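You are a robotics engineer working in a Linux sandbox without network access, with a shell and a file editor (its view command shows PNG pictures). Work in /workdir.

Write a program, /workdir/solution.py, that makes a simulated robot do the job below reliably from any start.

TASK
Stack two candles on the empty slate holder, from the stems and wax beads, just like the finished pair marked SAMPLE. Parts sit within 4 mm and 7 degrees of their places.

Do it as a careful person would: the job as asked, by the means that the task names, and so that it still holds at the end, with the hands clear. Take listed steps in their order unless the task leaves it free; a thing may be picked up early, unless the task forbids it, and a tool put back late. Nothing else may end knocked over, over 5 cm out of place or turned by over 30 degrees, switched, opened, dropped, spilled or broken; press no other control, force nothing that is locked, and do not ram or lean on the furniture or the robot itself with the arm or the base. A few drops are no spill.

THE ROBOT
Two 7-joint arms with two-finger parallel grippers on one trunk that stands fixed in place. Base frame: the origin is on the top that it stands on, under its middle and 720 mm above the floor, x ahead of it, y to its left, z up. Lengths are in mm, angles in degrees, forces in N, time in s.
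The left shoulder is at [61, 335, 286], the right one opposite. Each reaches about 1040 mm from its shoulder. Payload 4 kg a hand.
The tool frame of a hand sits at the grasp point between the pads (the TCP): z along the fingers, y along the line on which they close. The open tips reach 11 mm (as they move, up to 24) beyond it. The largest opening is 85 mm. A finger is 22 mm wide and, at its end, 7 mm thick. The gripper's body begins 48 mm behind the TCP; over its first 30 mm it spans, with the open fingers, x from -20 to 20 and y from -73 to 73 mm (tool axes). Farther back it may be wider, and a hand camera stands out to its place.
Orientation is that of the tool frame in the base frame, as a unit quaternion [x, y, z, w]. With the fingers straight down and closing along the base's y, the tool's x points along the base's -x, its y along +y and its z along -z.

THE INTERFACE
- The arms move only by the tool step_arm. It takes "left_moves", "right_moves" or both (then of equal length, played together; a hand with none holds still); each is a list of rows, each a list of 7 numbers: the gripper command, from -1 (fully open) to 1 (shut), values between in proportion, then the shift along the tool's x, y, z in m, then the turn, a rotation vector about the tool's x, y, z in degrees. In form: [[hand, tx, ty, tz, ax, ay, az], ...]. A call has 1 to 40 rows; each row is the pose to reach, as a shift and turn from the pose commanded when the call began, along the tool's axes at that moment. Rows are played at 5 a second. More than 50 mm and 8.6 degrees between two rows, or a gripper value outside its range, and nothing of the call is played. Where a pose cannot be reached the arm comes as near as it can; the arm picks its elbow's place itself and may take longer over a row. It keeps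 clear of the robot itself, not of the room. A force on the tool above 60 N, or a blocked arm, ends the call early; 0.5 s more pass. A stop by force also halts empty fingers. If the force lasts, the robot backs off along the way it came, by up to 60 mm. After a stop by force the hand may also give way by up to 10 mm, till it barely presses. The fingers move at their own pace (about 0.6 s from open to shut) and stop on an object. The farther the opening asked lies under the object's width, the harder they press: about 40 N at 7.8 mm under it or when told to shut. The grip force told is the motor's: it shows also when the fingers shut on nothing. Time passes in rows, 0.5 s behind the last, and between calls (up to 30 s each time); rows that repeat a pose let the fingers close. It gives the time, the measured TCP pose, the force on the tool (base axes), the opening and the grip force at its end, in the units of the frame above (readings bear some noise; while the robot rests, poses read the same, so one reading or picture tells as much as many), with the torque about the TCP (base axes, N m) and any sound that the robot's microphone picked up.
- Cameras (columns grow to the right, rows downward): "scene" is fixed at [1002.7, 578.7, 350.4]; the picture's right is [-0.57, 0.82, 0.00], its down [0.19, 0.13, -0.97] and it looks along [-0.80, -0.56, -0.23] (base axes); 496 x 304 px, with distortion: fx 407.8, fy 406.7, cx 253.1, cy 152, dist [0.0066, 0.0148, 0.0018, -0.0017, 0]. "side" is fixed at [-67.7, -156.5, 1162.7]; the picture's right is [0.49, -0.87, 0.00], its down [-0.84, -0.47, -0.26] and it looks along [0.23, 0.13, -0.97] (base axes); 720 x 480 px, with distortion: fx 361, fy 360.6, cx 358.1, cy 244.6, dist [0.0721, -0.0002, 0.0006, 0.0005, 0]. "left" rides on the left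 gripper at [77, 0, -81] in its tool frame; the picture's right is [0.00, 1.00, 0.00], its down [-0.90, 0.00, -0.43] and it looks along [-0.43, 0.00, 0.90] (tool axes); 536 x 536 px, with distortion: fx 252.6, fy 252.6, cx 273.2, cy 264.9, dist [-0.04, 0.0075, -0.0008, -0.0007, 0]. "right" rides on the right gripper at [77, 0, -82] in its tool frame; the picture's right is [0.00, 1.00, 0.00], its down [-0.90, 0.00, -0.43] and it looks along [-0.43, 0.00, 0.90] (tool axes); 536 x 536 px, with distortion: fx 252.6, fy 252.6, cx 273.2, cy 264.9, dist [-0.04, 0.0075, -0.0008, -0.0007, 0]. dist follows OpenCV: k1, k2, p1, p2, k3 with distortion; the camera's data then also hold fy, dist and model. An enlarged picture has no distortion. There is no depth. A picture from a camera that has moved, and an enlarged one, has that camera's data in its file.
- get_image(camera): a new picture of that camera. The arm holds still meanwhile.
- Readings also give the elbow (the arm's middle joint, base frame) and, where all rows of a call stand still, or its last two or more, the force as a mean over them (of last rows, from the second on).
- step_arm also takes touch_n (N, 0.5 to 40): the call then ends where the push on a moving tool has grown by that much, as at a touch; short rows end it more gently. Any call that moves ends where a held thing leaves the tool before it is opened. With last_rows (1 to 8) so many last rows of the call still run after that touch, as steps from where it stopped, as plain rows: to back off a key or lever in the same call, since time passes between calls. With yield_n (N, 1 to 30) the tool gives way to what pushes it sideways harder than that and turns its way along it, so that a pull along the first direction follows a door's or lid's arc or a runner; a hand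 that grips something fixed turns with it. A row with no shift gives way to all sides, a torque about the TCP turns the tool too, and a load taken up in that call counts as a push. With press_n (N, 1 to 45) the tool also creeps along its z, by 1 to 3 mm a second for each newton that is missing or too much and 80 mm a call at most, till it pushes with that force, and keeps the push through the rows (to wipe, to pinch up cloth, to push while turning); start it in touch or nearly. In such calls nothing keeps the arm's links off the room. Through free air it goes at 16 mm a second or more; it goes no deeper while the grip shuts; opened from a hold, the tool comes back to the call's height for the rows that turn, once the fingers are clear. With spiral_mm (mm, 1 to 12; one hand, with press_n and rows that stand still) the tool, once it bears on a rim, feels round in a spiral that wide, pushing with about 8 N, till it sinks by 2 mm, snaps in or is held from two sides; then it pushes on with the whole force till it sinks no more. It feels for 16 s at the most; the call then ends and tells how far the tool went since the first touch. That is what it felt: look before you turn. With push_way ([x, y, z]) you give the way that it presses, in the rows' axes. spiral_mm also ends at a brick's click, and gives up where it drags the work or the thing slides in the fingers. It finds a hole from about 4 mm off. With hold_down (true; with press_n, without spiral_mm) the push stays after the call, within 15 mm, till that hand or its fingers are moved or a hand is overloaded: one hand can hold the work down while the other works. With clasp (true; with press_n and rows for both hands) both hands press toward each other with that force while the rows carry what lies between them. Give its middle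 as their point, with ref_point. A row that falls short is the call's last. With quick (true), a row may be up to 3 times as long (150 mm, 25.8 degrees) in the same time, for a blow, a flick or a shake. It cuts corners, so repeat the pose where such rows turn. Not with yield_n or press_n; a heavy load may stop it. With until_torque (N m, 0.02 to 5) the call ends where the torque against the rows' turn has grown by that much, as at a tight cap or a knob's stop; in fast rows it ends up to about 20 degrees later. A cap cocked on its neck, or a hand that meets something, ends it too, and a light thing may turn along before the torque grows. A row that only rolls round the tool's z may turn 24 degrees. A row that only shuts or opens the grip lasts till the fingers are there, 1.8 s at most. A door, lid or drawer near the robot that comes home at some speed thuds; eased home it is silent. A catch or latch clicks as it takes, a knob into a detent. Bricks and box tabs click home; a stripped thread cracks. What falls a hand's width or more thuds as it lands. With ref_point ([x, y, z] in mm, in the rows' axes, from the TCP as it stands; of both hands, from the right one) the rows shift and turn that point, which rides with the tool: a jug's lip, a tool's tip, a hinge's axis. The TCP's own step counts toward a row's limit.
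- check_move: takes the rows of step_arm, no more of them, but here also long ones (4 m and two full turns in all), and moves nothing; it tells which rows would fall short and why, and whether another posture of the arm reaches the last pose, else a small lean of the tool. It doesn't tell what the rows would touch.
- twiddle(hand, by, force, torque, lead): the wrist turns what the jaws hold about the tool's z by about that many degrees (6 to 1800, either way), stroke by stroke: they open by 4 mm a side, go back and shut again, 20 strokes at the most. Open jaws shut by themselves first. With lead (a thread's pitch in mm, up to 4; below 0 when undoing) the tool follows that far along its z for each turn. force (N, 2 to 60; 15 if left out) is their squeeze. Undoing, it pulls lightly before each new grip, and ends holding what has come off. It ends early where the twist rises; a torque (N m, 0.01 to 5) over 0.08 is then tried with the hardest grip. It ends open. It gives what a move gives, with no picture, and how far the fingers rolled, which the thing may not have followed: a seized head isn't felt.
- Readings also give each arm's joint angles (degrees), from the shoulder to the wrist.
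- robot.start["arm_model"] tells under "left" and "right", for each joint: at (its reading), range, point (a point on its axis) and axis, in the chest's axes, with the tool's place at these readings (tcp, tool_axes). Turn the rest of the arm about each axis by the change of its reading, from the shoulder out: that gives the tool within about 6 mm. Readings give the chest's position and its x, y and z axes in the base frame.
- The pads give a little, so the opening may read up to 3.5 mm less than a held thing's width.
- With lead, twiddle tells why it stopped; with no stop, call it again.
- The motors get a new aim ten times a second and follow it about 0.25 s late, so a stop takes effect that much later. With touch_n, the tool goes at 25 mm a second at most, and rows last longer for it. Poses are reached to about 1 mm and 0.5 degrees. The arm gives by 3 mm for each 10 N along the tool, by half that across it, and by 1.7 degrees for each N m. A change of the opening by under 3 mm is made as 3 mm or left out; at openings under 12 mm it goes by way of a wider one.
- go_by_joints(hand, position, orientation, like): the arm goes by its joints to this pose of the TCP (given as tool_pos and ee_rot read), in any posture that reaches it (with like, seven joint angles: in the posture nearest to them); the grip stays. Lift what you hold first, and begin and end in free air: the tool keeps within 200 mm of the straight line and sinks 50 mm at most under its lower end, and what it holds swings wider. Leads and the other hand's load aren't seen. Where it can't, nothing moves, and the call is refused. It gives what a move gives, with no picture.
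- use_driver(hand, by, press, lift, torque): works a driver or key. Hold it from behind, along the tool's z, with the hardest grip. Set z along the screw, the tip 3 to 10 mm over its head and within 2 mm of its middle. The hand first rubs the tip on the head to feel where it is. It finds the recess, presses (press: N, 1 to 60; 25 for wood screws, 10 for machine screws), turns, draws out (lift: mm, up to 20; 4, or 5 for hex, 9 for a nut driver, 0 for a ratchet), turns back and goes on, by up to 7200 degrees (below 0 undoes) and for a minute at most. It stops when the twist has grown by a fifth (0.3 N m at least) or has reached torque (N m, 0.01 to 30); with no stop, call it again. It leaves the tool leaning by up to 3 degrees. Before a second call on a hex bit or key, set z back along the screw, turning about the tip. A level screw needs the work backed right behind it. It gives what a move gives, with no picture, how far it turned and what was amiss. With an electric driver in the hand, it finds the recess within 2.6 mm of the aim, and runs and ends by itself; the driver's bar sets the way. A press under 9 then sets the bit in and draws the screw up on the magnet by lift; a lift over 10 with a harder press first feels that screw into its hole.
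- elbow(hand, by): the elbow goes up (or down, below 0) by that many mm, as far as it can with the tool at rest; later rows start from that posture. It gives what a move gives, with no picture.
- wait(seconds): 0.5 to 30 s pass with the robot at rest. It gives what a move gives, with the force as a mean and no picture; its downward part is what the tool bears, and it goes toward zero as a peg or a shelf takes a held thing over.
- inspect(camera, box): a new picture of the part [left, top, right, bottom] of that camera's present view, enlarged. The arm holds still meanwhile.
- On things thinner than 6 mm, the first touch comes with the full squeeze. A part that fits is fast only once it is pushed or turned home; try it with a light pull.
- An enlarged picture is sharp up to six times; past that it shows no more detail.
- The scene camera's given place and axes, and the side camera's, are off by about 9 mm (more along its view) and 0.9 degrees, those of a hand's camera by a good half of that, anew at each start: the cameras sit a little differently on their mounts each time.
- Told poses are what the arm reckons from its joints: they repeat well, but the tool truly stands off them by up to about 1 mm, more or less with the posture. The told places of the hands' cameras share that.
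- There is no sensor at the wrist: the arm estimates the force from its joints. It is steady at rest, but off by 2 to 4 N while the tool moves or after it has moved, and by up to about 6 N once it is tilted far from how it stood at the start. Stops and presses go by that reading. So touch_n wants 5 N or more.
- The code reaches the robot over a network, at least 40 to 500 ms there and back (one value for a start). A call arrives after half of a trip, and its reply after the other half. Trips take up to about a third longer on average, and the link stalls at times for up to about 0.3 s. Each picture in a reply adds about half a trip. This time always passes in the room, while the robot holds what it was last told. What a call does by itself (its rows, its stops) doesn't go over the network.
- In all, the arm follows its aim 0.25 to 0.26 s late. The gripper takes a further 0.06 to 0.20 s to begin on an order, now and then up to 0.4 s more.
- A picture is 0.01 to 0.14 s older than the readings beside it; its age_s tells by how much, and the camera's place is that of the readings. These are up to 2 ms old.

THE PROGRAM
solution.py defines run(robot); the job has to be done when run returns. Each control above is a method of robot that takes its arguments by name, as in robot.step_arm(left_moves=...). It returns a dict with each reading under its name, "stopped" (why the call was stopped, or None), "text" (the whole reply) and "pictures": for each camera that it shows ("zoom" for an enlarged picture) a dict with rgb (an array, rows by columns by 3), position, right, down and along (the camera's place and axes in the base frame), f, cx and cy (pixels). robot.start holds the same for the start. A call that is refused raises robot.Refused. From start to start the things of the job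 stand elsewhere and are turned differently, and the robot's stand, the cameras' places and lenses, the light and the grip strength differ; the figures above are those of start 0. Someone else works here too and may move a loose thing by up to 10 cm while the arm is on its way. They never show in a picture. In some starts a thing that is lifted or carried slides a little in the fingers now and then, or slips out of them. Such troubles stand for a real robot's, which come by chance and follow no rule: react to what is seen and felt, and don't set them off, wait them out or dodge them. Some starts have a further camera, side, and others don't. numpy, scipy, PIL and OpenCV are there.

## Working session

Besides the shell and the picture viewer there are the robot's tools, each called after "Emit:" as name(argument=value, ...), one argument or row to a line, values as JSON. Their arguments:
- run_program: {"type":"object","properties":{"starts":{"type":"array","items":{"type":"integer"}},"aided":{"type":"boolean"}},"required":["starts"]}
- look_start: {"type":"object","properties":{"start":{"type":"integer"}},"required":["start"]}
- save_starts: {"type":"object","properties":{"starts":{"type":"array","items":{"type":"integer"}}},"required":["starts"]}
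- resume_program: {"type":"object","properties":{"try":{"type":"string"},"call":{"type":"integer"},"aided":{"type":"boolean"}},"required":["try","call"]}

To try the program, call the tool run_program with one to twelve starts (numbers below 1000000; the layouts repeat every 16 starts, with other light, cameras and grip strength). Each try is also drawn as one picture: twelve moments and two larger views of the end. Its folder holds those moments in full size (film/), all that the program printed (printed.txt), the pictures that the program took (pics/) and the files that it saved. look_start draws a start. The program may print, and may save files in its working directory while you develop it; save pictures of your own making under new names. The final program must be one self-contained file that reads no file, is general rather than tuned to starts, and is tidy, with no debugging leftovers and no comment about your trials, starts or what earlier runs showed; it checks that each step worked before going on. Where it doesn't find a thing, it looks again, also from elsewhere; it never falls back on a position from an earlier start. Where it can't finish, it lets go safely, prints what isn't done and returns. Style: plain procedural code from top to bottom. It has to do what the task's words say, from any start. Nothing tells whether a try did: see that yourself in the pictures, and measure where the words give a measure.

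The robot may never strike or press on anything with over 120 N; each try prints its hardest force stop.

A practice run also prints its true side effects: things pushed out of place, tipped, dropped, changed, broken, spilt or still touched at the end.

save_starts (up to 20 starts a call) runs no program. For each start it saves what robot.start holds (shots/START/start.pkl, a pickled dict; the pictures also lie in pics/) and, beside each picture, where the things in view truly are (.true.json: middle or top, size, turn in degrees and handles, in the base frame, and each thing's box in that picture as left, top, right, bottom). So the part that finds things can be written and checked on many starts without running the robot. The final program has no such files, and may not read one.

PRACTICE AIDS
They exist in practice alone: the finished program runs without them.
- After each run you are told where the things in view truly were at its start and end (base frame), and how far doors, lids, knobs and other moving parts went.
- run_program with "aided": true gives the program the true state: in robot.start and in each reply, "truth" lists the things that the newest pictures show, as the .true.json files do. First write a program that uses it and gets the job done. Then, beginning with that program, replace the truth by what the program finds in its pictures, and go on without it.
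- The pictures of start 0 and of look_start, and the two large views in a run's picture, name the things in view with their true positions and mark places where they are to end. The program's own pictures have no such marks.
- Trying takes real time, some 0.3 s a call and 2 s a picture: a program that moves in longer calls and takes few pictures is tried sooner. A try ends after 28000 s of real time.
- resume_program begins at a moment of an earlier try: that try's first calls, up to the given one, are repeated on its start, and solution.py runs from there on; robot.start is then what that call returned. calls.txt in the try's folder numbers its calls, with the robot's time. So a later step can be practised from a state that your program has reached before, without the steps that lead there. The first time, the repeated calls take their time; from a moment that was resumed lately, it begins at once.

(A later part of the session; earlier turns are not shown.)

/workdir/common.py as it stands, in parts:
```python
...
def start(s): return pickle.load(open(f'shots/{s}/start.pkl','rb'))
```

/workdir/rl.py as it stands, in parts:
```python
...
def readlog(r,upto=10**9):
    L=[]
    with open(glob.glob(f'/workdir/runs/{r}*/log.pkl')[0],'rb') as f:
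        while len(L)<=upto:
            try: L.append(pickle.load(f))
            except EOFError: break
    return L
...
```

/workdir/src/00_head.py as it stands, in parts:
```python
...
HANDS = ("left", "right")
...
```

```bash
cd /workdir && cat src/60_work* devhooks.py ev.py rl.py build.sh
```

```text
# ---------------------------------------------------------------- keeping track of things

def loose_names(job):
    taken = sum(job["holder"]["stacks"], []) + [held["name"] for held in job["held"].values() if held]
    return [name for name in (*STEMS, *KINDS) if name not in taken]


def at_rest(job, view, bead):
    """The bead, moved along the line of sight to where it rests on the table or a board, if that is close."""
    boards = gap_to_blocks(np.append(bead["centre"][:2], [0, 0])[None], ground(job)[1:]) < 0
    lowest = body_of(bead)[:, 2].min() - BOARD_TOP * (boards and not 5 < tilt_of(bead) < 50)
    way = bead["centre"] - view["eye"]
    return dict(bead, centre=bead["centre"] - way * lowest / way[2]) if abs(lowest) < 4 else bead


def refit_slab(job, view, slab):
    """A board or the holder where a view shows it; None if that is not where it was, nor near there."""
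    found = fit([view], slab, [6, 6, 0.5, 0, 0, 2], 4)
    if trusted(found) and found["outer"] > 0.62:
        return dict(found, centre=found["centre"] * [1, 1, 0])
    more = {key: slab[key] for key in ("stacks", "blocks") if key in slab}
    fits = [one for one in spot_slabs(job, [view], slab["kind"], 2, **more) if norm(one["centre"] - slab["centre"]) < 125]
    for one in fits:
        if one["axes"][:, 0] @ slab["axes"][:, 0] < 0:
            one["axes"] = turn(UP, 180.0) @ one["axes"]
    found = max(filter(trusted, fits + [found]), key=grade, default=None)
    return found and dict(found, centre=found["centre"] * [1, 1, 0])


def refresh(job, view):
    """Brings the places of all things up to date with a view, and gives the names of those that it shows."""
    names = set()
    for slab in job["boards"] + [job["holder"]]:
        found = shown([view], slab) and refit_slab(job, view, slab)
        if found:
            if slab["kind"] == "board" and norm(found["centre"] - slab["centre"]) > 6:
                for name, thing in job["things"].items():
                    if gap_to_blocks(np.append(thing["centre"][:2], [0, 0])[None], [slab_block(slab, BOARD, BOARD_TOP)]) < 0:
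                        job["things"][name] = carried_by(seen_from(thing, slab["centre"], slab["axes"]), found["centre"], found["axes"])
            slab.update(found)
            names.add(slab["name"])
    for name in [name for name in loose_names(job) if name in KINDS and name not in job["fallen"]]:
        known = job["things"].get(name)
        found = known and shown([view], known) and best_fit([view], [known], [6, 6, 1.5, 2, 2, 0], 3)
        if not found:
            found = spot_bead(job, view, name)
            if found and known and not 10 < norm(found["centre"] - known["centre"]) < 125:
                found = known if norm(found["centre"] - known["centre"]) <= 10 else None
        if found:
            job["things"][name] = at_rest(job, view, found)
            names.add(name)
    return names


def measure_loose(job, view, name):
    """A loose part as an enlarged picture shows it, or None."""
    thing = job["things"][name]
    zoom = take_zoom(job, view, body_of(thing, 8))
    if thing["kind"] == "stem":
        return best_fit([view, zoom], [thing], [6, 6, 0.5, 1.5, 1.5, 0], 4, -STEM_LENGTH / 2)
    upright = dict(thing, axes=np.eye(3))
    found = best_fit([zoom], [thing, upright] + leanings(upright, 14, 6), [8, 8, 3, 8, 8, 0], 3)
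    return found and at_rest(job, zoom, found)


def measure_held(job, hand, zoom):
    """The part in the hand as an enlarged picture shows it, or None."""
    held, (p, R) = job["held"][hand], tool_pose(job, hand)
    guess = carried_by(held, p, R)
    pivot = (p - guess["centre"]) @ guess["axes"][:, 2]
    slid = [dict(guess, centre=guess["centre"] + R @ shift) for shift in ([0, 0, 7], [7, 0, 0], [-7, 0, 0])]
    if held["kind"] == "stem":
        zoom = dict(zoom, free=np.ones_like(zoom["free"]))
        swung = [turned_about(guess, p, turn(R[:, 1], degrees)) for degrees in (-5.0, 5.0, -11.0, 11.0)]
        return best_fit([zoom], [guess] + slid + swung, [1.5, 1.5, 2, 2, 2, 0], 3, pivot)
    return best_fit([zoom], [guess] + slid + leanings(guess, 14, 6), [4, 4, 2.5, 4, 4, 0], 3)


def measure_stem(job, views, k):
    """The stem on a socket, leaning as the views show it, or None."""
    stem, pivot = candle_parts(job["holder"], k)[0], -STEM_LENGTH / 2
    guesses = [stem] + leanings(stem, 2.2, 6, pivot) + leanings(stem, 4.5, 10, pivot)
    return best_fit(views, guesses, [1, 1, 0.3, 3, 3, 0], 3, pivot)


def find_again(job, name):
    """Looks for a part round its last place and then all over the table; tells whether it was found."""
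    last = job["fallen"].pop(name) if name in job["fallen"] else job["lost"].pop(name, None)
    aims = [] if last is None else [(last * [1, 1, 0], 370, heading, 14) for heading in (0, 120, 240)]
    views = []
    for aim in aims + sweep_aims(0) + sweep_aims(120):
        for view in look_at(job, *aim):
            views.append(view)
            refresh(job, view)
        if name in STEMS:
            taken = [job["things"][one]["centre"] for one in STEMS if one in job["things"]] + list(sockets_of(job["holder"]))
            for stem in spot_stems(views):
                if all(norm((stem["centre"] - place)[:2]) > 30 for place in taken):
                    job["things"][name] = dict(stem, name=name)
        if name in job["things"]:
            return True
    return False


# ---------------------------------------------------------------- taking and seating parts

def pick_up(job, plan):
    """Measures a part from above, takes it and lifts it; tells whether the hand holds it."""
    hand, name = plan["hand"], plan["held"]["name"]
    set_opening(job, hand, plan["opening"])
    if not arrive(job, hand, plan):
        return False
    view = take_view(job, hand)
    refresh(job, view)
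    if norm(job["things"][name]["centre"] - carried_by(plan["held"], plan["end"], plan["R"])["centre"]) > 12:
        trace(name, "has moved")
        return False
    found = measure_loose(job, view, name)
    trace(name, hand, plan["lean"], "room %.2f" % plan["room"], "measured", found)
    if found is None:
        job["lost"][name] = job["things"].pop(name)["centre"]
        return False
    job["things"][name], planned = found, plan
    plan = plan_grasp(job, hand, name, plan["lean"], plan["R"])
    if plan is None or plan["room"] < planned["room"] - 0.45:
        return False
    glide(job, hand, [(plan["end"] + UP * 55, 8)], plan["R"])
    glide(job, hand, [(plan["end"] + UP * 10, 9), (plan["end"], 2.5)], plan["R"], touch_n=TOUCH)
    p, R = tool_pose(job, hand)
    trace("   down", p - plan["end"], job["now"]["stopped"])
    if norm(p - plan["end"]) < 3.5:
        set_opening(job, hand, 0)
        if abs(opening_of(job, hand) - 2 * SIZES[found["kind"]][0] + 0.5) < 3:
            held = seen_from(job["things"].pop(name), p, R)
            job["held"][hand] = dict(held, centre=held["centre"] * [1, 0, 1], hidden=0)
            job["origin"] = found
        else:
            set_opening(job, hand, plan["opening"])
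    glide(job, hand, [(p + UP * 30, 5), (p + UP * 75, 12)])
    trace("   held", opening_of(job, hand))
    return not lost_hold(job, hand)


def let_go(job, hand):
    held, job["held"][hand] = job["held"][hand], None
    set_opening(job, hand, 2 * SIZES[held["kind"]][0] + (20 if held["kind"] == "stem" else 12))


def lower_onto(job, hand, entry, seat, drop):
    """Lowers the held part, upright, through the entry down to its seat; gives how far its foot stays above that."""
    held, (_, R) = job["held"][hand], tool_pose(job, hand)
    R = Rotation.align_vectors([UP], [R @ held["axes"][:, 2]])[0].as_matrix() @ R
    foot, goal = R @ end_of(held, -1), end_of(seat, -1)
    if held["kind"] == "stem":
        ways = [(entry - UP * 6, 1.5), (goal - UP * 3, 2)]
    else:
        centred = np.append(goal[:2], entry[2] - 30)
        ways = [(entry - UP * 21, 2.2), (centred, 3), (goal + UP * min(drop + 6, centred[2] - goal[2]), 12), (goal + UP * drop, 2)]
    if glide(job, hand, [(entry + UP * 8 - foot, 9)], R) and not lost_hold(job, hand):
        glide(job, hand, [(place - foot, step) for place, step in ways], R, touch_n=TOUCH)
    above = (tool_pose(job, hand)[0] + foot - goal)[2]
    if drop + 4 < above < entry[2] - goal[2] - (8 if held["kind"] == "stem" else 24) and not lost_hold(job, hand):
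        glide(job, hand, [(goal + UP * drop - foot, 3)], R, touch_n=TOUCH + 3)
        above = (tool_pose(job, hand)[0] + foot - goal)[2]
    return above


def seat_part(job, hand, k):
    """Puts the held stem into a socket or the held bead over its stem, and lets go; tells whether it did."""
    names, plan = job["holder"]["stacks"][k], None
    for _ in range(7):
        held = job["held"][hand]
        plan = plan or plan_seating(job, hand, held, k)
        there = plan and arrive(job, hand, plan)
        if lost_hold(job, hand) or not plan:
            return False
        if not there:
            plan = None
            continue
        view, (p, R), socket = take_view(job, hand), tool_pose(job, hand), sockets_of(job["holder"])[k]
        cover = [body_of(carried_by(held, p, R), 2)]
        in_view = "holder" in refresh(job, behind(view, cover))
        if not in_view or norm(sockets_of(job["holder"])[k] - socket) > 5:
            trace("   holder has moved", in_view, job["holder"])
            if not in_view and not find_holder(job, hand):
                return False
            plan = None
            continue
        seat, entry = seated(job["holder"], k, names + [held["name"]]), sockets_of(job["holder"])[k]
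        around = ring(STEM_PLAY + 6, CANDLE_TOP - SOCKET_TOP if names else 0)[:, :3]
        zoom = take_zoom(job, view, np.vstack([body_of(carried_by(held, p, R), 6), entry + around]))
        found = measure_held(job, hand, zoom)
        if found:
            job["held"][hand], cover = seen_from(found, p, R), [body_of(found, 1)]
        stem = names and measure_stem(job, [behind(view, cover), behind(zoom, cover)], k)
        trace("   in hand", found, "stem", stem, "socket", entry, "drop", plan["drop"])
        if not found or (names and not stem) or tilt_of(found) > 12:
            plan = None
            continue
        entry = end_of(stem, 1) if names else entry
        above = lower_onto(job, hand, entry, seat, plan["drop"])
        trace("   lowered", above, job["now"]["stopped"])
        home = not lost_hold(job, hand) and above < max(plan["drop"] + 4, CANDLE_TOP - end_of(seat, -1)[2] - 35 if names else 0)
        if home:
            let_go(job, hand)
        clear = plan["start"] + UP * (0 if names or not home else 30)
        glide(job, hand, [(np.append(tool_pose(job, hand)[0][:2], clear[2]), 11), (clear, 14)])
        if home or job["held"][hand] is None:
            return check_seat(job, hand, k, seat)
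    return False


def find_holder(job, hand):
    """Looks for the holder round its last place; tells whether it was found."""
    for heading in (0, 120, 240):
        for view in look_at(job, job["holder"]["centre"], 420, heading, 14, [hand]):
            if "holder" in refresh(job, view):
                return True
    return False


def check_seat(job, hand, k, seat):
    """Looks whether a part sits where it was let go, and enters it on its socket if so, else as fallen."""
    name, stack = seat["name"], job["holder"]["stacks"][k]
    job["fallen"].pop(name, None)
    stack.append(name)
    for heading in (None, 0, 120, 240):
        for view in [take_view(job, hand)] if heading is None else look_at(job, seat["centre"], 280, heading, 40, [hand]):
            refresh(job, view)
            if name in STEMS:
                found = measure_stem(job, [view], k)
            else:
                found = fit([view], candle_parts(job["holder"], k)[-1], [5, 5, 2, 2, 2, 0], 5)
                found = found if found["outer"] > 0.45 and found["colour"] > 0.3 and norm(found["centre"] - seat["centre"]) < 12 else None
            trace("   check", found)
            if found:
                return True
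    job["fallen"][stack.pop()] = seat["centre"] * [1, 1, 0]
    return False


def free_spots(job):
    """Places on the bare table with room all round, the roomiest near the holder first."""
    cells = np.concatenate([GRID, np.zeros(GRID.shape[:2] + (2,))], 2)[:, :, None]
    free = job["bare"] & ON_TABLE & (gap_to_blocks(cells, FRAME_BLOCKS + obstacles(job) + ground(job)[1:]) > 0)
    room = cv2.distanceTransform(free.astype(np.uint8), cv2.DIST_L2, 3) * CELL
    worth = (room > 42) * (np.minimum(room, 70) + 100 - norm(GRID - job["holder"]["centre"][:2]) / 12)
    return [place for place, _ in peaks(worth, 10, 0, 90)]


def plan_setting_down(job, hand, held, posture=None):
    """The best way to stand a held bead on the bare table, or a held stem back in its block; or None."""
    height = SIZES[held["kind"]][1]
    places = [job["origin"]["centre"]] if held["kind"] == "stem" else [np.append(spot, height / 2 + 0.5) for spot in free_spots(job)]
    plans = []
    for rank, place in enumerate(places):
        plan = plan_placing(job, hand, held, place, 70, 0, posture=posture)
        plans += [dict(plan, worth=plan["worth"] - rank / 10)] if plan else []
        if plan and plan["room"] > 0.8:
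            break
    return max(plans, key=lambda plan: plan["worth"], default=None)


def set_down(job, hand):
    """Puts what the hand holds down gently, where there is room for it if that can be reached."""
    plan = plan_setting_down(job, hand, job["held"][hand])
    if plan:
        arrive(job, hand, plan)
    if not lost_hold(job, hand):
        held, (p, R) = job["held"][hand], tool_pose(job, hand)
        height = body_of(carried_by(held, p, R))[:, 2].min()
        glide(job, hand, [(p - UP * max(height - 10, 0), 10), (p - UP * height, 2)], touch_n=TOUCH)
        job["things"][held["name"]] = carried_by(held, *tool_pose(job, hand))
        let_go(job, hand)
        glide(job, hand, [(p, 10)])


def plan_clearing(job, name):
    """A grasp from which a bead that cannot be seated directly can be set down in the open, or None."""
    grasps = [plan_grasp(job, hand, name, lean) for lean in (0, 15, -15, 32, -30, 52) for hand in HANDS]
    for grasp in sorted(filter(None, grasps), key=lambda grasp: -grasp["worth"]):
        placing = plan_setting_down(job, grasp["hand"], grasp["held"], grasp["posture"])
        if placing and linked(job, grasp, placing):
            return grasp
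    return None


# ---------------------------------------------------------------- the job

def next_parts(job):
    """What may be seated next, as (name, socket): the stems first, then each candle's beads from the bottom up."""
    stacks = job["holder"]["stacks"]
    stems = [(name, k) for name in STEMS for k in (0, 1) if not stacks[k] and name in loose_names(job)]
    return stems + [(order[len(stack) - 1], k) for k, (stack, order) in enumerate(zip(stacks, job["orders"])) if 0 < len(stack) <= len(order)]


def add_part(job):
    """One try at seating the next part; tells whether there is any use in going on."""
    wanted = [(name, k) for name, k in next_parts(job) if name in job["things"] or find_again(job, name)]
    for name, k in wanted:
        grasp = plan_transfer(job, name, k)
        if grasp:
            if pick_up(job, grasp) and not seat_part(job, grasp["hand"], k) and job["held"][grasp["hand"]]:
                set_down(job, grasp["hand"])
            return True
    for name, _ in wanted:
        grasp = name in KINDS and plan_clearing(job, name)
        if grasp:
            if pick_up(job, grasp):
                set_down(job, grasp["hand"])
            return True
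    return False


def new_job(robot):
    start = robot.start
    job = dict(robot=robot, now=start, random=np.random.default_rng(0), things={}, lost={}, fallen={}, boards=[], sample=[],
               holder=None, orders=[], fixtures=[[0, 0, 0, 2000, 2000, 0, 0, CANDLE_TOP + 3]],
               arms={}, mounts={}, mount_error={}, gain={}, grip={}, held={})
    for hand in HANDS:
        picture, (p, R) = start["pictures"][hand], tool_pose(job, hand)
        job["mounts"][hand] = (picture["position"] - p) @ R, R.T @ np.column_stack([picture[key] for key in ("right", "down", "along")])
        job["arms"][hand], job["mount_error"][hand], job["gain"][hand] = read_arm(start, hand), np.zeros(6), np.ones(3)
        job["grip"][hand], job["held"][hand] = -1.0, None
    return job


def run(robot):
    job = new_job(robot)
    if survey(job):
        print("The sample shows, from the bottom up:", job["orders"])
        for _ in range(16):
            if not next_parts(job) or not add_part(job):
                break
        left = loose_names(job)
        print("Not done, these parts are not seated: " + ", ".join(left) if left else "Both candles are stacked.")
    else:
        print("Not done: the sample could not be read or the empty holder was not found.")
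    for hand in HANDS:
        park(job, hand)


# ---- development hooks (not part of the final program)
import pickle, time, copy
_LOG = None
def _fmt(a):
    if isinstance(a, dict) and "centre" in a:
        t = [x for x in _TRUTH if x["name"].startswith("wax stem" if a["kind"] == "stem" else a["name"])]
        t = min(t, key=lambda x: norm(np.array(x["centre"]) - a["centre"])) if t else None
        return "<%s t%.1f%s %s>" % (np.round(a["centre"], 1).tolist(), tilt_of(a), " err%s t%d" % (np.round(a["centre"] - t["centre"], 1).tolist(), t["tilt"]) if t else "",
                                     "/".join("%.2f" % a[k] for k in ("seen", "outer", "inner", "colour") if k in a))
    if isinstance(a, np.ndarray): return str(np.round(a, 1).tolist())
    if isinstance(a, float): return "%.1f" % a
    return str(a)[:110]
_TRUTH = []; _N = [0, 0, 0.0]
def trace(*a):
    with open("trace.txt", "a") as f: print("[%d|%d|%.0f]" % tuple(_N), *map(_fmt, a), file=f)
_call = call
def call(job, name, **arguments):
    global _LOG, _TRUTH
    _N[0] += 1
    reply = _call(job, name, **arguments)
    _N[2] = job["now"]["time_s"]
    if name in ("get_image", "inspect"):
        _LOG = _LOG or open("log.pkl", "wb")
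        pic = dict(reply["pictures"]["zoom" if name == "inspect" else arguments["camera"]]); pic["rgb"] = cv2.imencode(".png", np.asarray(pic["rgb"]))[1]
        _TRUTH = reply.get("truth") or (_TRUTH if name == "inspect" else [])
        state = {k: v for k, v in job.items() if k not in ("robot", "bare")}; state["now"] = {k: v for k, v in job["now"].items() if k not in ("pictures", "truth")}
        pickle.dump(dict(name=name, hand=arguments["camera"], pic=pic, truth=_TRUTH, job=state, call=_N[0]), _LOG); _LOG.flush(); _N[1] += 1
    return reply

_run = run
def run(robot):
    _run(robot)
    T = {}
    for cam in ("scene",):
        for t in robot.get_image(camera=cam).get("truth") or []: T[(t["name"], tuple(t["centre"]))] = t
    H = [t for t in T.values() if "holder" in t["name"]]
    if H:
        S = np.array(H[0]["centre"][:2]) + np.outer([-58, 58], turn(UP, H[0]["yaw"])[:2, 0])
        parts = [t for t in T.values() if "wax" in t["name"]]
        print("TRUTH n", len(parts), "worst off %.1f" % max(norm(S - t["centre"][:2]).min() for t in parts), "tilt", max(t["tilt"] for t in parts), "z", sorted(int(t["centre"][2]) for t in parts))
import sys,glob,re,os
for d in sorted(glob.glob(f'/workdir/runs/{sys.argv[1]}*')):
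    if not os.path.exists(d+'/trace.txt'): continue
    out=[]
    for l in open(d+'/trace.txt'):
        l=l.rstrip(); odd=any(k in l for k in ('moved','refused','off course','measured None','in hand None','stem None','check None','!'))
        for m in re.finditer(r't([\d.]+) err\[([^\]]*)\] t(\d+)',l):
            e=[float(x) for x in m[2].split(',')]
            if (e[0]**2+e[1]**2)**.5>2.8 or abs(e[2])>3 or abs(float(m[1])-int(m[3]))>3.5: odd=True
        m=re.search(r'lowered (\S+)',l)
        if m and not -3<float(m[1])<7: odd=True
        if 'down' in l and 'stopped' in l: odd=True
        m=re.search(r'held (\S+)',l)
        if m and float(m[1])<6: odd=True
        if odd: out.append(l[:215])
    print('==',os.path.basename(d),len(out)); print('\n'.join(out[:int(sys.argv[2]) if len(sys.argv)>2 else 12]))
exec(open('/workdir/vis.py').read())
def readlog(r,upto=10**9):
    L=[]
    with open(glob.glob(f'/workdir/runs/{r}*/log.pkl')[0],'rb') as f:
        while len(L)<=upto:
            try: L.append(pickle.load(f))
            except EOFError: break
    return L
def rgb(l): return cv2.imdecode(l['pic']['rgb'],1)
def view_of(l): return make_view(l['job'],l['hand'],dict(l['pic'],rgb=rgb(l)))
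def show(L,idx,cols=4,w=440):
    ims=[]
    for i in idx:
        im=rgb(L[i])[...,::-1].copy(); cv2.putText(im,'%d call %d'%(i,L[i]['call']),(4,20),0,0.7,(0,255,255),2); ims.append(im)
    mont(ims,'/workdir/v/a.png',cols,w)
if __name__=='__main__' and sys.argv[0].endswith('rl.py'):
    idx=[i for a in sys.argv[2:] for i in (range(int(a.split('-')[0]),int(a.split('-')[1])+1) if '-' in a else [int(a)])]
    show(readlog(sys.argv[1],max(idx)),idx,4 if len(idx)>6 or len(idx)==4 else min(3,len(idx)),400)
#!/bin/bash
cd /workdir; cat src/*.py devhooks.py "$@" > solution.py; python -c "import ast;ast.parse(open('solution.py').read())"; wc -l solution.py
```

```bash
cd /workdir && ls runs/014_start0 && cut -c1-230 runs/014_start0/trace.txt && cat runs/014_start0/printed.txt | tail -20
```

```text
calls.txt
film
film.png
log.pkl
pics
printed.txt
solution.py
trace.txt
[43|13|154] first stem right 20 room 1.00 measured <[-179.8, -302.7, 79.0] t0.3 err[0.2, 1.3, 0.0] t0 1.00/1.00/0.31/1.00>
[45|13|160]    down [-0.9, 0.5, 0.6] None
[47|13|164]    held 8.3
[52|15|170]    in hand <[79.1, -109.8, 126.7] t0.9 err[-0.9, 1.2, -2.3] t0 1.00/0.51/0.69/0.92> stem [] socket [65.9, -125.9, 34.0] drop 0.0
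[54|15|177]    lowered -2.0 stopped in row 18 (right hand): the force on the tool changed by as much as was asked; the commanded pose now 
[57|16|181]    check <[65.1, -126.1, 89.0] t0.9 err[-0.9, 0.9, -0.0] t1 1.00/0.81/0.81/1.00>
[62|18|192] second stem right 20 room 1.00 measured <[304.7, 178.3, 78.8] t0.2 err[0.7, -1.7, -0.2] t0 1.00/0.88/0.38/0.64>
[64|18|198]    down [0.2, -0.3, 0.3] None
[66|18|202]    held 9.1
[71|20|212]    in hand <[197.0, -81.6, 125.7] t1.1 err[2.0, 1.4, -3.3] t1 1.00/0.61/0.88/0.99> stem [] socket [176.8, -91.9, 34.0] drop 0.0
[73|20|218]    lowered -3.0 None
[76|21|222]    check <[172.8, -93.4, 88.8] t3.5 err[-4.2, -1.4, -0.2] t0 1.00/0.89/0.89/1.00>
[84|23|236] blue left 32 room 1.00 measured <[429.4, 200.0, 8.7] t1.7 err[-0.6, 1.0, 0.7] t0 1.00/1.00/0.80/1.00>
[86|23|242]    down [-0.2, 0.3, -0.4] None
[88|23|246]    held 49.1
[93|25|254]    in hand <[117.7, -143.5, 180.5] t1.4 err[0.7, 1.5, -1.5] t2 0.75/0.98/0.84/1.00> stem <[67.4, -126.3, 89.0] t0.4 err[1.4, 0.7, -0.0] t0 1.00/0.83/0.83/1.00> socket [66.1, -126.2, 34.0] drop 0.0
[95|25|265]    lowered 0.0 None
[98|26|271]    check <[65.0, -126.4, 41.8] t0.5 err[-0.0, 0.6, -0.2] t0 1.00/0.94/0.68/0.84>
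[105|28|286] pink left 32 room 0.97 measured <[-165.9, -429.4, 14.0] t0.2 err[-0.9, 0.6, 0.0] t0 1.00/1.00/0.85/1.00>
[107|28|291]    down [0.3, 0.4, -0.1] None
[109|28|296]    held 35.1
[114|30|307]    in hand <[119.3, -143.2, 190.6] t0.6 err[1.3, 0.8, -0.4] t0 0.65/1.00/1.00/0.87> stem <[66.1, -126.2, 89.0] t0.2 err[0.1, 0.8, -0.0] t0 1.00/0.87/0.77/0.99> socket [65.9, -126.0, 34.0] drop 0.0
[116|30|318]    lowered 1.0 None
[119|31|323]    check <[66.0, -126.2, 64.0] t0.6 err[1.0, 0.8, 0.0] t0 1.00/0.99/0.75/0.71>
[125|33|332] yellow left 32 room 1.00 measured <[-88.5, -165.6, 15.7] t0.2 err[0.5, 1.4, -0.3] t0 1.00/1.00/0.99/1.00>
[127|33|337]    down [-0.3, -0.5, 0.4] None
[129|33|342]    held 43.7
[134|35|347]    in hand <[122.1, -132.2, 186.1] t0.4 err[1.1, 0.8, -0.9] t1 0.68/1.00/0.97/1.00> stem <[65.9, -125.9, 89.0] t0.1 err[-0.1, 1.1, -0.0] t0 1.00/0.77/0.69/1.00> socket [66.1, -126.0, 34.0] drop 0.0
[136|35|357]    lowered -0.1 None
[139|36|362]    check <[66.0, -125.1, 88.4] t1.1 err[1.0, 0.9, 0.4] t0 1.00/1.00/0.75/0.85>
[144|38|369] green left 32 room 1.00 measured <[119.0, 114.9, 11.0] t0.2 err[1.0, 0.9, 0.0] t0 1.00/1.00/1.00/1.00>
[146|38|374]    down [-0.4, 0.2, 0.1] None
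[148|38|378]    held 32.5
[152|40|382]    in hand <[120.6, -127.3, 187.4] t0.2 err[0.6, 1.7, 0.4] t0 0.62/0.98/0.99/1.00> stem <[65.4, -125.9, 89.0] t0.4 err[-0.6, 1.1, -0.0] t0 1.00/0.67/0.85/0.99> socket [65.8, -126.2, 34.0] drop 0.0
[154|40|392]    lowered 1.0 None
[157|41|397]    check <[65.7, -126.8, 109.0] t0.4 err[0.7, 1.2, 0.0] t0 1.00/0.90/0.75/0.78>
[167|43|426] red right 42 room 0.98 measured <[-36.6, -388.9, 13.0] t0.1 err[0.4, -0.9, 0.0] t0 1.00/1.00/1.00/1.00>
[169|43|432]    down [0.5, 0.3, -0.2] None
[171|43|436]    held 37.7
[177|45|455]    in hand <[121.7, -132.0, 186.9] t0.4 err[0.7, 1.0, -1.1] t0 0.75/1.00/0.99/1.00> stem <[66.2, -126.3, 88.9] t0.8 err[0.2, 0.7, -0.1] t0 1.00/0.70/0.85/1.00> socket [65.8, -126.5, 34.0] drop 0.0
[179|45|463]    lowered -0.5 None
[182|46|467]    check <[66.6, -127.0, 132.4] t2.1 err[1.6, 1.0, -0.6] t0 1.00/0.97/0.93/0.92>
The sample shows, from the bottom up: [['blue', 'pink', 'yellow', 'green', 'red'], ['purple', 'orange', 'white', 'teal', 'brown']]
Not done, these parts are not seated: white, purple, orange, teal, brown
TRUTH n 12 worst off 352.3 tilt 0 z [11, 14, 14, 16, 19, 42, 64, 88, 89, 89, 109, 133]
```

```bash
cd /workdir && python rl.py 014_start0 19 20 21 46 && sed -n 50,80p runs/014_start0/calls.txt | cut -c1-260
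```

```text
Traceback (most recent call last):
  File "/workdir/rl.py", line 18, in <module>
    show(readlog(sys.argv[1],max(idx)),idx,4 if len(idx)>6 or len(idx)==4 else min(3,len(idx)),400)
    ~~~~^^^^^^^^^^^^^^^^^^^^^^^^^^^^^^^^^^^^^^^^^^^^^^^^^^^^^^^^^^^^^^^^^^^^^^^^^^^^^^^^^^^^^^^^^^^
  File "/workdir/rl.py", line 14, in show
    im=rgb(L[i])[...,::-1].copy(); cv2.putText(im,'%d call %d'%(i,L[i]['call']),(4,20),0,0.7,(0,255,255),2); ims.append(im)
           ~^^^
IndexError: list index out of range
```

View /workdir/v/a.png

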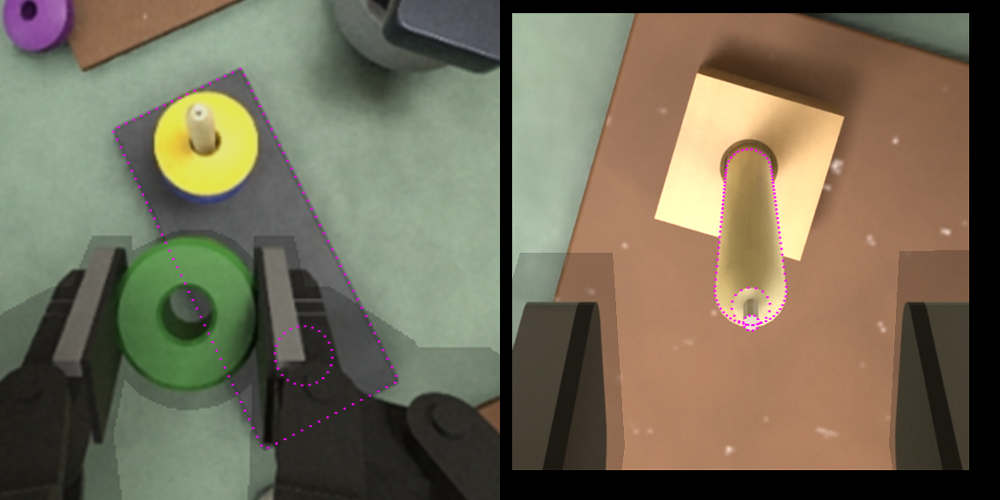

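```bash
cd /workdir && python rl.py 014_start0 17 19 20 45 && sed -n 58,80p runs/014_start0/calls.txt | cut -c1-260
```

```text
58 183.2 s step_arm
59 187.7 s go_by_joints
60 192.2 s go_by_joints
61 192.3 s get_image
62 192.8 s inspect
63 194.1 s step_arm
64 197.5 s step_arm
65 198.9 s step_arm
66 201.5 s step_arm
67 206.1 s go_by_joints
68 210.4 s go_by_joints
69 212.2 s go_by_joints
70 212.3 s get_image
71 212.8 s inspect
72 214.3 s step_arm
73 218.5 s step_arm
74 219.9 s step_arm
75 222.3 s step_arm
76 222.3 s get_image
77 224.9 s step_arm
78 227.3 s go_by_joints
79 229.5 s go_by_joints
80 231.9 s go_by_joints
```

View /workdir/v/a.png

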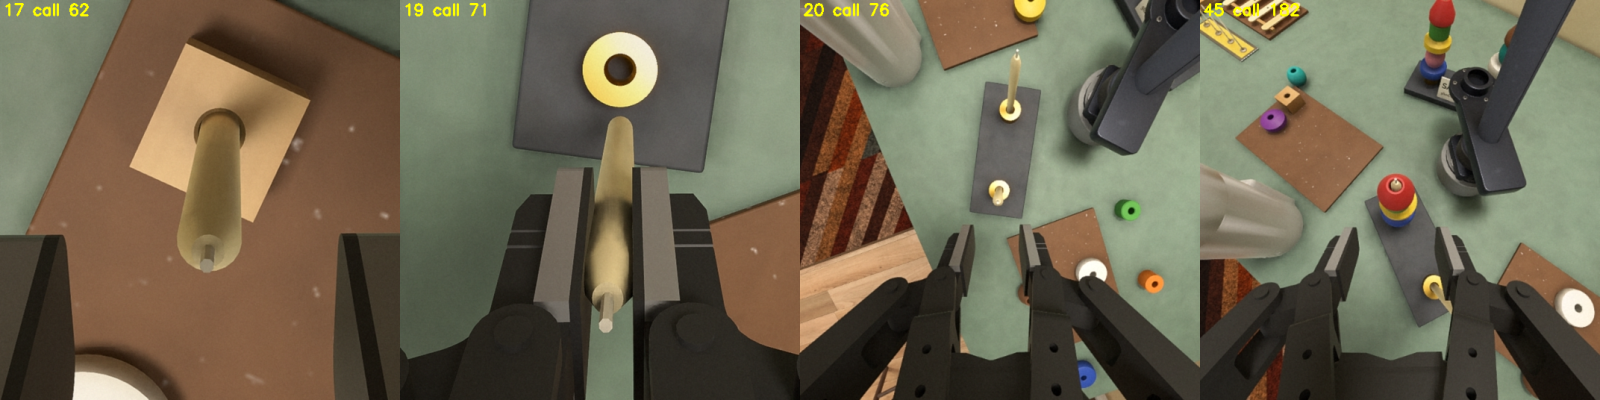

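```bash
cd /workdir && cat > t1.py <<'E'
exec(open('rl.py').read().split("if __name__")[0])
L=readlog(sys.argv[1])
last={}
for i,l in enumerate(L):
    if l['name']!='get_image': continue
    s=[(t['name'],t['centre'],t['size'],t['tilt'],t.get('yaw')) for t in l['truth'] if 'stem' in t['name'] and 'block' not in t['name']]
    print(i,l['call'],s)
print([t for t in L[-1]['truth'] if 'stem' in t['name']])
E
python t1.py 014_start0 | cut -c1-260 | sed -n '10,40p'; cut -c1-250 runs/014_start2/trace.txt | head -24
```

```text
9 34 [('wax stem', [-180.0, -304.0, 79.0], [10.0, 10.0, 146.0], 0, 135.0), ('wax stem', [304.0, 180.0, 79.0], [10.0, 10.0, 146.0], 0, 135.0)]
10 39 [('wax stem', [-180.0, -304.0, 79.0], [10.0, 10.0, 146.0], 0, 135.0), ('wax stem', [304.0, 180.0, 79.0], [10.0, 10.0, 146.0], 0, 135.0)]
11 42 [('wax stem', [-180.0, -304.0, 79.0], [10.0, 10.0, 146.0], 0, 135.0), ('wax stem', [304.0, 180.0, 79.0], [10.0, 10.0, 146.0], 0, 135.0)]
13 51 [('wax stem', [80.0, -111.0, 129.0], [10.0, 10.0, 146.0], 0, 113.0), ('wax stem', [304.0, 180.0, 79.0], [10.0, 10.0, 146.0], 0, 135.0)]
15 57 [('wax stem', [66.0, -127.0, 89.0], [10.0, 10.0, 146.0], 1, 113.0), ('wax stem', [304.0, 180.0, 79.0], [10.0, 10.0, 146.0], 0, 135.0)]
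16 61 [('wax stem', [66.0, -127.0, 89.0], [10.0, 10.0, 146.0], 1, 113.0), ('wax stem', [304.0, 180.0, 79.0], [10.0, 10.0, 146.0], 0, 135.0)]
18 70 [('wax stem', [66.0, -127.0, 89.0], [10.0, 10.0, 146.0], 1, 113.0), ('wax stem', [195.0, -83.0, 129.0], [10.0, 10.0, 146.0], 1, -86.0)]
20 76 [('wax stem', [66.0, -127.0, 89.0], [10.0, 10.0, 146.0], 0, 113.0), ('wax stem', [177.0, -92.0, 89.0], [10.0, 10.0, 146.0], 0, -85.0)]
21 83 [('wax stem', [66.0, -127.0, 89.0], [10.0, 10.0, 146.0], 0, 113.0), ('wax stem', [177.0, -92.0, 89.0], [10.0, 10.0, 146.0], 0, -85.0)]
23 92 [('wax stem', [66.0, -127.0, 89.0], [10.0, 10.0, 146.0], 0, 113.0), ('wax stem', [177.0, -92.0, 89.0], [10.0, 10.0, 146.0], 0, -85.0)]
25 98 [('wax stem', [66.0, -127.0, 89.0], [10.0, 10.0, 146.0], 0, 114.0), ('wax stem', [176.0, -93.0, 89.0], [10.0, 10.0, 146.0], 0, -85.0)]
26 104 [('wax stem', [66.0, -127.0, 89.0], [10.0, 10.0, 146.0], 0, 114.0), ('wax stem', [176.0, -93.0, 89.0], [10.0, 10.0, 146.0], 0, -85.0)]
28 113 [('wax stem', [66.0, -127.0, 89.0], [10.0, 10.0, 146.0], 0, 114.0), ('wax stem', [176.0, -93.0, 89.0], [10.0, 10.0, 146.0], 0, -85.0)]
30 119 [('wax stem', [66.0, -127.0, 89.0], [10.0, 10.0, 146.0], 0, 114.0), ('wax stem', [176.0, -93.0, 89.0], [10.0, 10.0, 146.0], 0, -85.0)]
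31 124 [('wax stem', [66.0, -127.0, 89.0], [10.0, 10.0, 146.0], 0, 114.0), ('wax stem', [176.0, -93.0, 89.0], [10.0, 10.0, 146.0], 0, -85.0)]
33 133 [('wax stem', [66.0, -127.0, 89.0], [10.0, 10.0, 146.0], 0, 114.0), ('wax stem', [176.0, -93.0, 89.0], [10.0, 10.0, 146.0], 0, -85.0)]
35 139 [('wax stem', [66.0, -127.0, 89.0], [10.0, 10.0, 146.0], 0, 114.0), ('wax stem', [176.0, -93.0, 89.0], [10.0, 10.0, 146.0], 0, -85.0)]
36 143 [('wax stem', [66.0, -127.0, 89.0], [10.0, 10.0, 146.0], 0, 114.0), ('wax stem', [176.0, -93.0, 89.0], [10.0, 10.0, 146.0], 0, -85.0)]
38 151 [('wax stem', [66.0, -127.0, 89.0], [10.0, 10.0, 146.0], 0, 114.0), ('wax stem', [176.0, -93.0, 89.0], [10.0, 10.0, 146.0], 0, -85.0)]
40 157 [('wax stem', [66.0, -127.0, 89.0], [10.0, 10.0, 146.0], 0, 114.0), ('wax stem', [176.0, -93.0, 89.0], [10.0, 10.0, 146.0], 0, -85.0)]
41 166 [('wax stem', [66.0, -127.0, 89.0], [10.0, 10.0, 146.0], 0, 114.0), ('wax stem', [176.0, -93.0, 89.0], [10.0, 10.0, 146.0], 0, -85.0)]
43 176 [('wax stem', [66.0, -127.0, 89.0], [10.0, 10.0, 146.0], 0, 114.0), ('wax stem', [176.0, -93.0, 89.0], [10.0, 10.0, 146.0], 0, -85.0)]
45 182 [('wax stem', [66.0, -127.0, 89.0], [10.0, 10.0, 146.0], 0, 114.0), ('wax stem', [176.0, -93.0, 89.0], [10.0, 10.0, 146.0], 0, -85.0)]
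[{'name': 'wax stem', 'centre': [66.0, -127.0, 89.0], 'size': [10.0, 10.0, 146.0], 'yaw': 114.0, 'tilt': 0, 'foot_top_z': [16.0, 162.0]}, {'name': 'wax stem', 'centre': [176.0, -93.0, 89.0], 'size': [10.0, 10.0, 146.0], 'yaw': -85.0, 'tilt': 0, 'foot_top_z': [
[48|13|181] first stem left 20 room 1.00 measured <[303.1, 180.0, 79.1] t0.3 err[-0.9, 0.0, 0.1] t0 1.00/0.83/0.88/1.00>
[50|13|187]    down [0.2, 0.2, 0.4] None
[52|13|192]    held 6.9
[56|15|198]    in hand None stem [] socket [74.5, -153.1, 34.0] drop 0.0
[58|17|198]    in hand None stem [] socket [74.5, -153.1, 34.0] drop 0.0
[60|19|198]    in hand None stem [] socket [74.5, -153.1, 34.0] drop 0.0
[62|21|198]    in hand None stem [] socket [74.5, -153.1, 34.0] drop 0.0
[64|23|198]    in hand <[100.3, -141.3, 125.0] t1.2 err[5.3, 4.7, -4.0] t0 1.00/0.51/0.31/0.87> stem [] socket [74.5, -153.1, 34.0] drop 0.0
[66|23|211]    lowered 13.6 stopped in row 13 (left hand): the force on the tool changed by as much as was asked; the commanded pose now l
[69|25|213]    in hand <[99.2, -140.7, 124.7] t1.1 err[5.2, 4.3, -5.3] t2 1.00/0.51/0.31/0.82> stem [] socket [74.3, -153.1, 34.0] drop 0.0
[71|25|219]    lowered 12.9 stopped in row 12 (left hand): the force on the tool changed by as much as was asked; the commanded pose now l
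[75|27|222]    in hand <[106.9, -135.8, 124.6] t10.4 err[11.9, 7.2, -4.4] t0 1.00/0.56/0.54/0.61> stem [] socket [74.3, -153.3, 34.0] drop 0.0
[77|27|229]    lowered -2.6 None
[80|28|234]    check None
[92|29|268]    check None
[101|30|296]    check None
[337|79|1053] second stem left 20 room 1.00 measured <[-180.4, -302.2, 78.6] t0.2 err[-0.4, 1.8, -0.4] t0 1.00/0.88/0.85/1.00>
[339|79|1060]    down [0.5, -0.5, -0.1] None
[341|79|1064]    held 6.0
[346|81|1073]    in hand None stem [] socket [74.7, -153.1, 34.0] drop 0.0
[348|83|1073]    in hand None stem [] socket [74.8, -153.1, 34.0] drop 0.0
[350|85|1073]    in hand None stem [] socket [74.8, -153.1, 34.0] drop 0.0
[352|87|1073]    in hand None stem [] socket [74.8, -153.1, 34.0] drop 0.0
[354|89|1073]    in hand None stem [] socket [74.8, -153.1, 34.0] drop 0.0
```

```bash
cd /workdir && cut -c1-250 runs/014_start5/trace.txt | head -24; echo; cut -c1-250 runs/014_start3/trace.txt | head -24
```

```text
[174|41|528] first stem left 20 room 1.00 measured <[-174.8, -306.4, 79.2] t1.1 err[5.2, -2.4, 0.2] t0 1.00/0.72/0.38/1.00>
[176|41|534]    down [-0.0, 0.1, 0.2] None
[178|41|538]    held 7.2
[183|42|546]    holder has moved True <[103.8, -121.3, 0.0] t0.0 0.67/0.78/0.49/0.80>
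[186|44|549]    in hand <[85.0, -169.4, 129.2] t3.2 err[2.0, -4.4, 1.2] t0 1.00/0.61/0.50/0.95> stem [] socket [65.5, -164.1, 34.0] drop 0.0
[188|44|556]    lowered 0.9 stopped in row 18 (left hand): the force on the tool changed by as much as was asked; the commanded pose now l
[191|45|560]    check <[61.1, -169.6, 88.7] t5.1 err[-0.9, -3.6, -0.3] t7 1.00/0.84/0.84/1.00>
[196|47|567] second stem left 20 room 1.00 measured <[311.1, 172.6, 79.8] t1.2 err[4.1, -4.4, 0.8] t0 1.00/0.71/0.38/1.00>
[198|47|573]    down [-0.1, 0.2, 0.2] None
[200|47|578]    held 7.6
[203|48|582]    holder has moved True <[105.3, -119.1, 0.0] t0.0 0.87/0.85/0.65/0.81>
[206|50|585]    in hand <[173.3, -73.3, 127.4] t5.4 err[8.3, -0.3, -1.6] t1 1.00/0.53/0.42/0.95> stem [] socket [143.6, -76.6, 34.0] drop 0.0
[208|50|590]    lowered 16.0 stopped in row 10 (left hand): the force on the tool changed by as much as was asked; the commanded pose now l
[212|52|593]    in hand None stem [] socket [143.9, -76.3, 34.0] drop 0.0
[215|54|595]    in hand None stem [] socket [144.5, -76.5, 34.0] drop 0.0
[217|56|595]    in hand <[165.6, -71.7, 127.0] t0.1 err[7.6, -0.7, -4.0] t5 1.00/0.53/0.46/1.00> stem [] socket [144.5, -76.1, 34.0] drop 0.0
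[219|56|602]    lowered 14.7 stopped in row 11 (left hand): the force on the tool changed by as much as was asked; the commanded pose now l
[222|58|604]    in hand <[169.4, -71.0, 123.8] t2.6 err[11.4, 1.0, -7.2] t5 1.00/0.52/0.54/1.00> stem [] socket [144.6, -76.5, 34.0] drop 0.0
[224|58|609]    lowered 12.0 stopped in row 13 (left hand): the force on the tool changed by as much as was asked; the commanded pose now l
[228|60|612]    in hand <[178.8, -69.1, 123.4] t7.6 err[20.8, 2.9, -6.6] t5 1.00/0.54/0.50/1.00> stem [] socket [144.7, -76.7, 34.0] drop 0.0
[230|60|618]    lowered -3.3 None
[233|61|622]    check <[150.5, -78.3, 88.8] t4.3 err[-49.5, 58.7, 84.8] t90 1.00/0.69/0.69/0.38>
[239|63|634] purple left 32 room 1.00 measured <[-56.5, -134.8, 30.3] t19.8 err[-0.5, 2.2, 16.3] t19 1.00/1.00/1.00/1.00>
[241|63|640]    down [0.2, -0.1, 0.2] None

[108|30|366] first stem left 20 room 1.00 measured <[304.2, 183.6, 79.1] t1.3 err[0.2, 3.6, 0.1] t0 1.00/0.72/0.92/1.00>
[110|30|372]    down [-0.7, 0.0, 0.0] None
[112|30|376]    held 9.6
[115|31|381]    holder has moved True <[90.6, -86.9, 0.0] t0.0 0.64/0.93/1.00/0.79>
[118|33|383]    in hand None stem [] socket [62.7, -137.6, 34.0] drop 0.0
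[120|35|383]    in hand None stem [] socket [62.5, -137.5, 34.0] drop 0.0
[122|37|383]    in hand None stem [] socket [62.5, -137.6, 34.0] drop 0.0
[124|39|383]    in hand None stem [] socket [62.5, -137.6, 34.0] drop 0.0
[126|41|383]    in hand None stem [] socket [62.5, -137.6, 34.0] drop 0.0
[128|43|383]    in hand None stem [] socket [62.5, -137.6, 34.0] drop 0.0
[138|45|402] first stem left 20 room 1.00 measured <[304.0, 185.1, 102.6] t0.9 err[-1.0, 4.1, 23.6] t1 1.00/0.61/0.23/0.88>
[140|45|407]    down [-0.1, 0.1, -0.2] None
[142|45|411]    held 9.6
[146|47|416]    in hand None stem [] socket [63.1, -137.8, 34.0] drop 0.0
[149|49|418]    in hand None stem [] socket [62.8, -136.7, 34.0] drop 0.0
[151|51|418]    in hand None stem [] socket [63.0, -137.5, 34.0] drop 0.0
[153|53|418]    in hand None stem [] socket [63.0, -137.5, 34.0] drop 0.0
[155|55|418]    in hand None stem [] socket [63.0, -137.5, 34.0] drop 0.0
[157|57|418]    in hand None stem [] socket [63.0, -137.5, 34.0] drop 0.0
[159|59|418]    in hand None stem [] socket [63.0, -137.5, 34.0] drop 0.0
[168|61|439] first stem left 20 room 1.00 measured <[304.6, 184.3, 102.6] t0.5 err[0.6, 3.3, 23.6] t1 1.00/0.62/0.31/0.92>
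[170|61|444]    down [0.1, -0.6, 0.2] None
[172|61|448]    held 9.6
[177|63|455]    in hand None stem [] socket [62.8, -137.7, 34.0] drop 0.0
```

```bash
cd /workdir && cat > t1.py <<'E'
exec(open('rl.py').read().split("if __name__")[0])
for r in sys.argv[1:]:
    L=readlog(r,140)
    seen=set()
    for i,l in enumerate(L):
        for h in HANDS:
            held=l['job']['held'][h]
            if held and held['name'] not in seen:
                seen.add(held['name']); n=l['job']['now']
                print(r,i,h,held['name'],n[h+'_opening'],n[h+'_grip_force'],n[h+'_ft_force'])
E
python t1.py 013_start4 014_start0 014_start1 014_start2 014_start3 014_start5 014_start6
```

```text
013_start4 13 right first stem 9.4 27.9 [-1.9, -0.1, 0.3]
013_start4 18 right second stem 9.4 28.4 [-1.1, 1.9, 0.0]
013_start4 23 left blue 50.0 28.8 [0.8, -1.3, 1.0]
013_start4 28 left pink 35.3 28.5 [-1.4, -0.5, -0.9]
013_start4 33 left yellow 45.1 28.5 [-0.7, -1.5, 1.6]
013_start4 38 left green 31.8 28.5 [-0.5, 0.0, 0.6]
013_start4 45 left purple 44.1 29.2 [0.0, -0.5, 0.9]
013_start4 50 right red 38.1 29.0 [0.1, -2.0, 0.5]
013_start4 55 right orange 32.5 28.6 [-1.1, 0.8, 0.6]
013_start4 60 right white 49.3 28.5 [-1.9, 1.2, 0.5]
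013_start4 65 left teal 34.6 28.4 [-0.2, -0.9, 1.5]
013_start4 70 left brown 36.8 29.0 [-0.3, -0.1, 0.3]
014_start0 13 right first stem 8.3 39.6 [-2.1, -0.1, 0.9]
014_start0 18 right second stem 8.8 39.5 [-0.9, 0.2, 1.4]
014_start0 23 left blue 48.9 38.0 [1.2, 1.4, -0.3]
014_start0 28 left pink 35.1 39.5 [0.2, 1.7, -0.2]
014_start0 33 left yellow 43.7 39.2 [-0.4, 1.8, 0.4]
014_start0 38 left green 32.5 39.7 [0.6, 1.9, -1.2]
014_start0 43 right red 37.7 39.3 [-3.2, -1.8, 1.2]
014_start1 41 left first stem 9.0 22.2 [0.4, -0.2, 0.3]
014_start1 46 left second stem 9.8 21.5 [-0.9, 0.7, 1.6]
014_start1 52 right blue 48.4 20.8 [-0.5, -0.1, -0.9]
014_start1 57 left pink 34.7 21.6 [-1.8, -1.8, -1.4]
014_start2 13 left first stem 6.9 42.5 [-0.2, 1.5, 0.5]
014_start2 79 left second stem 6.0 42.3 [-0.9, 1.2, 0.4]
014_start3 30 left first stem 9.6 24.8 [3.6, 2.3, 1.6]
014_start3 105 left second stem 9.6 24.6 [0.8, 3.1, -0.9]
014_start5 41 left first stem 7.2 34.6 [0.1, 1.2, 0.9]
014_start5 47 left second stem 7.6 34.7 [2.9, 1.0, -0.1]
014_start6 41 left first stem 8.7 23.8 [0.0, -1.8, 0.6]
014_start6 53 left second stem 9.6 23.7 [1.5, 0.6, 0.4]
014_start6 65 left blue 49.9 24.2 [-0.3, -1.4, -1.7]
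```

```bash
cd /workdir && cp solution.py /tmp/sol_full.py && sed -n 46,54p runs/014_start2/calls.txt && cat > solution.py <<'E'
def run(robot):
    print({k:v for k,v in robot.start.items() if k not in ('pictures','arm_model','truth','text')})
    for w in (14, 9.0, 16, 8.0, 16, 7.0, 16, 6, 16, 5, 16, 3, 16, 0, 30):
        g = 1 - w/42.5
        r = robot.step_arm(left_moves=[[g,0,0,0,0,0,0]]*3)
        print(w, r['left_opening'], r['left_grip_force'], r['left_ft_force'], r['stopped'], [ (k,v) for k,v in r.items() if 'sound' in k or 'hear' in k], len(r['text']))
    print(r['text'])
E
```

```text
46 181.0 s go_by_joints
47 181.2 s get_image
48 182.0 s inspect
49 183.6 s step_arm
50 187.2 s step_arm
51 189.0 s step_arm
52 192.0 s step_arm
53 195.2 s go_by_joints
54 198.4 s go_by_joints
```

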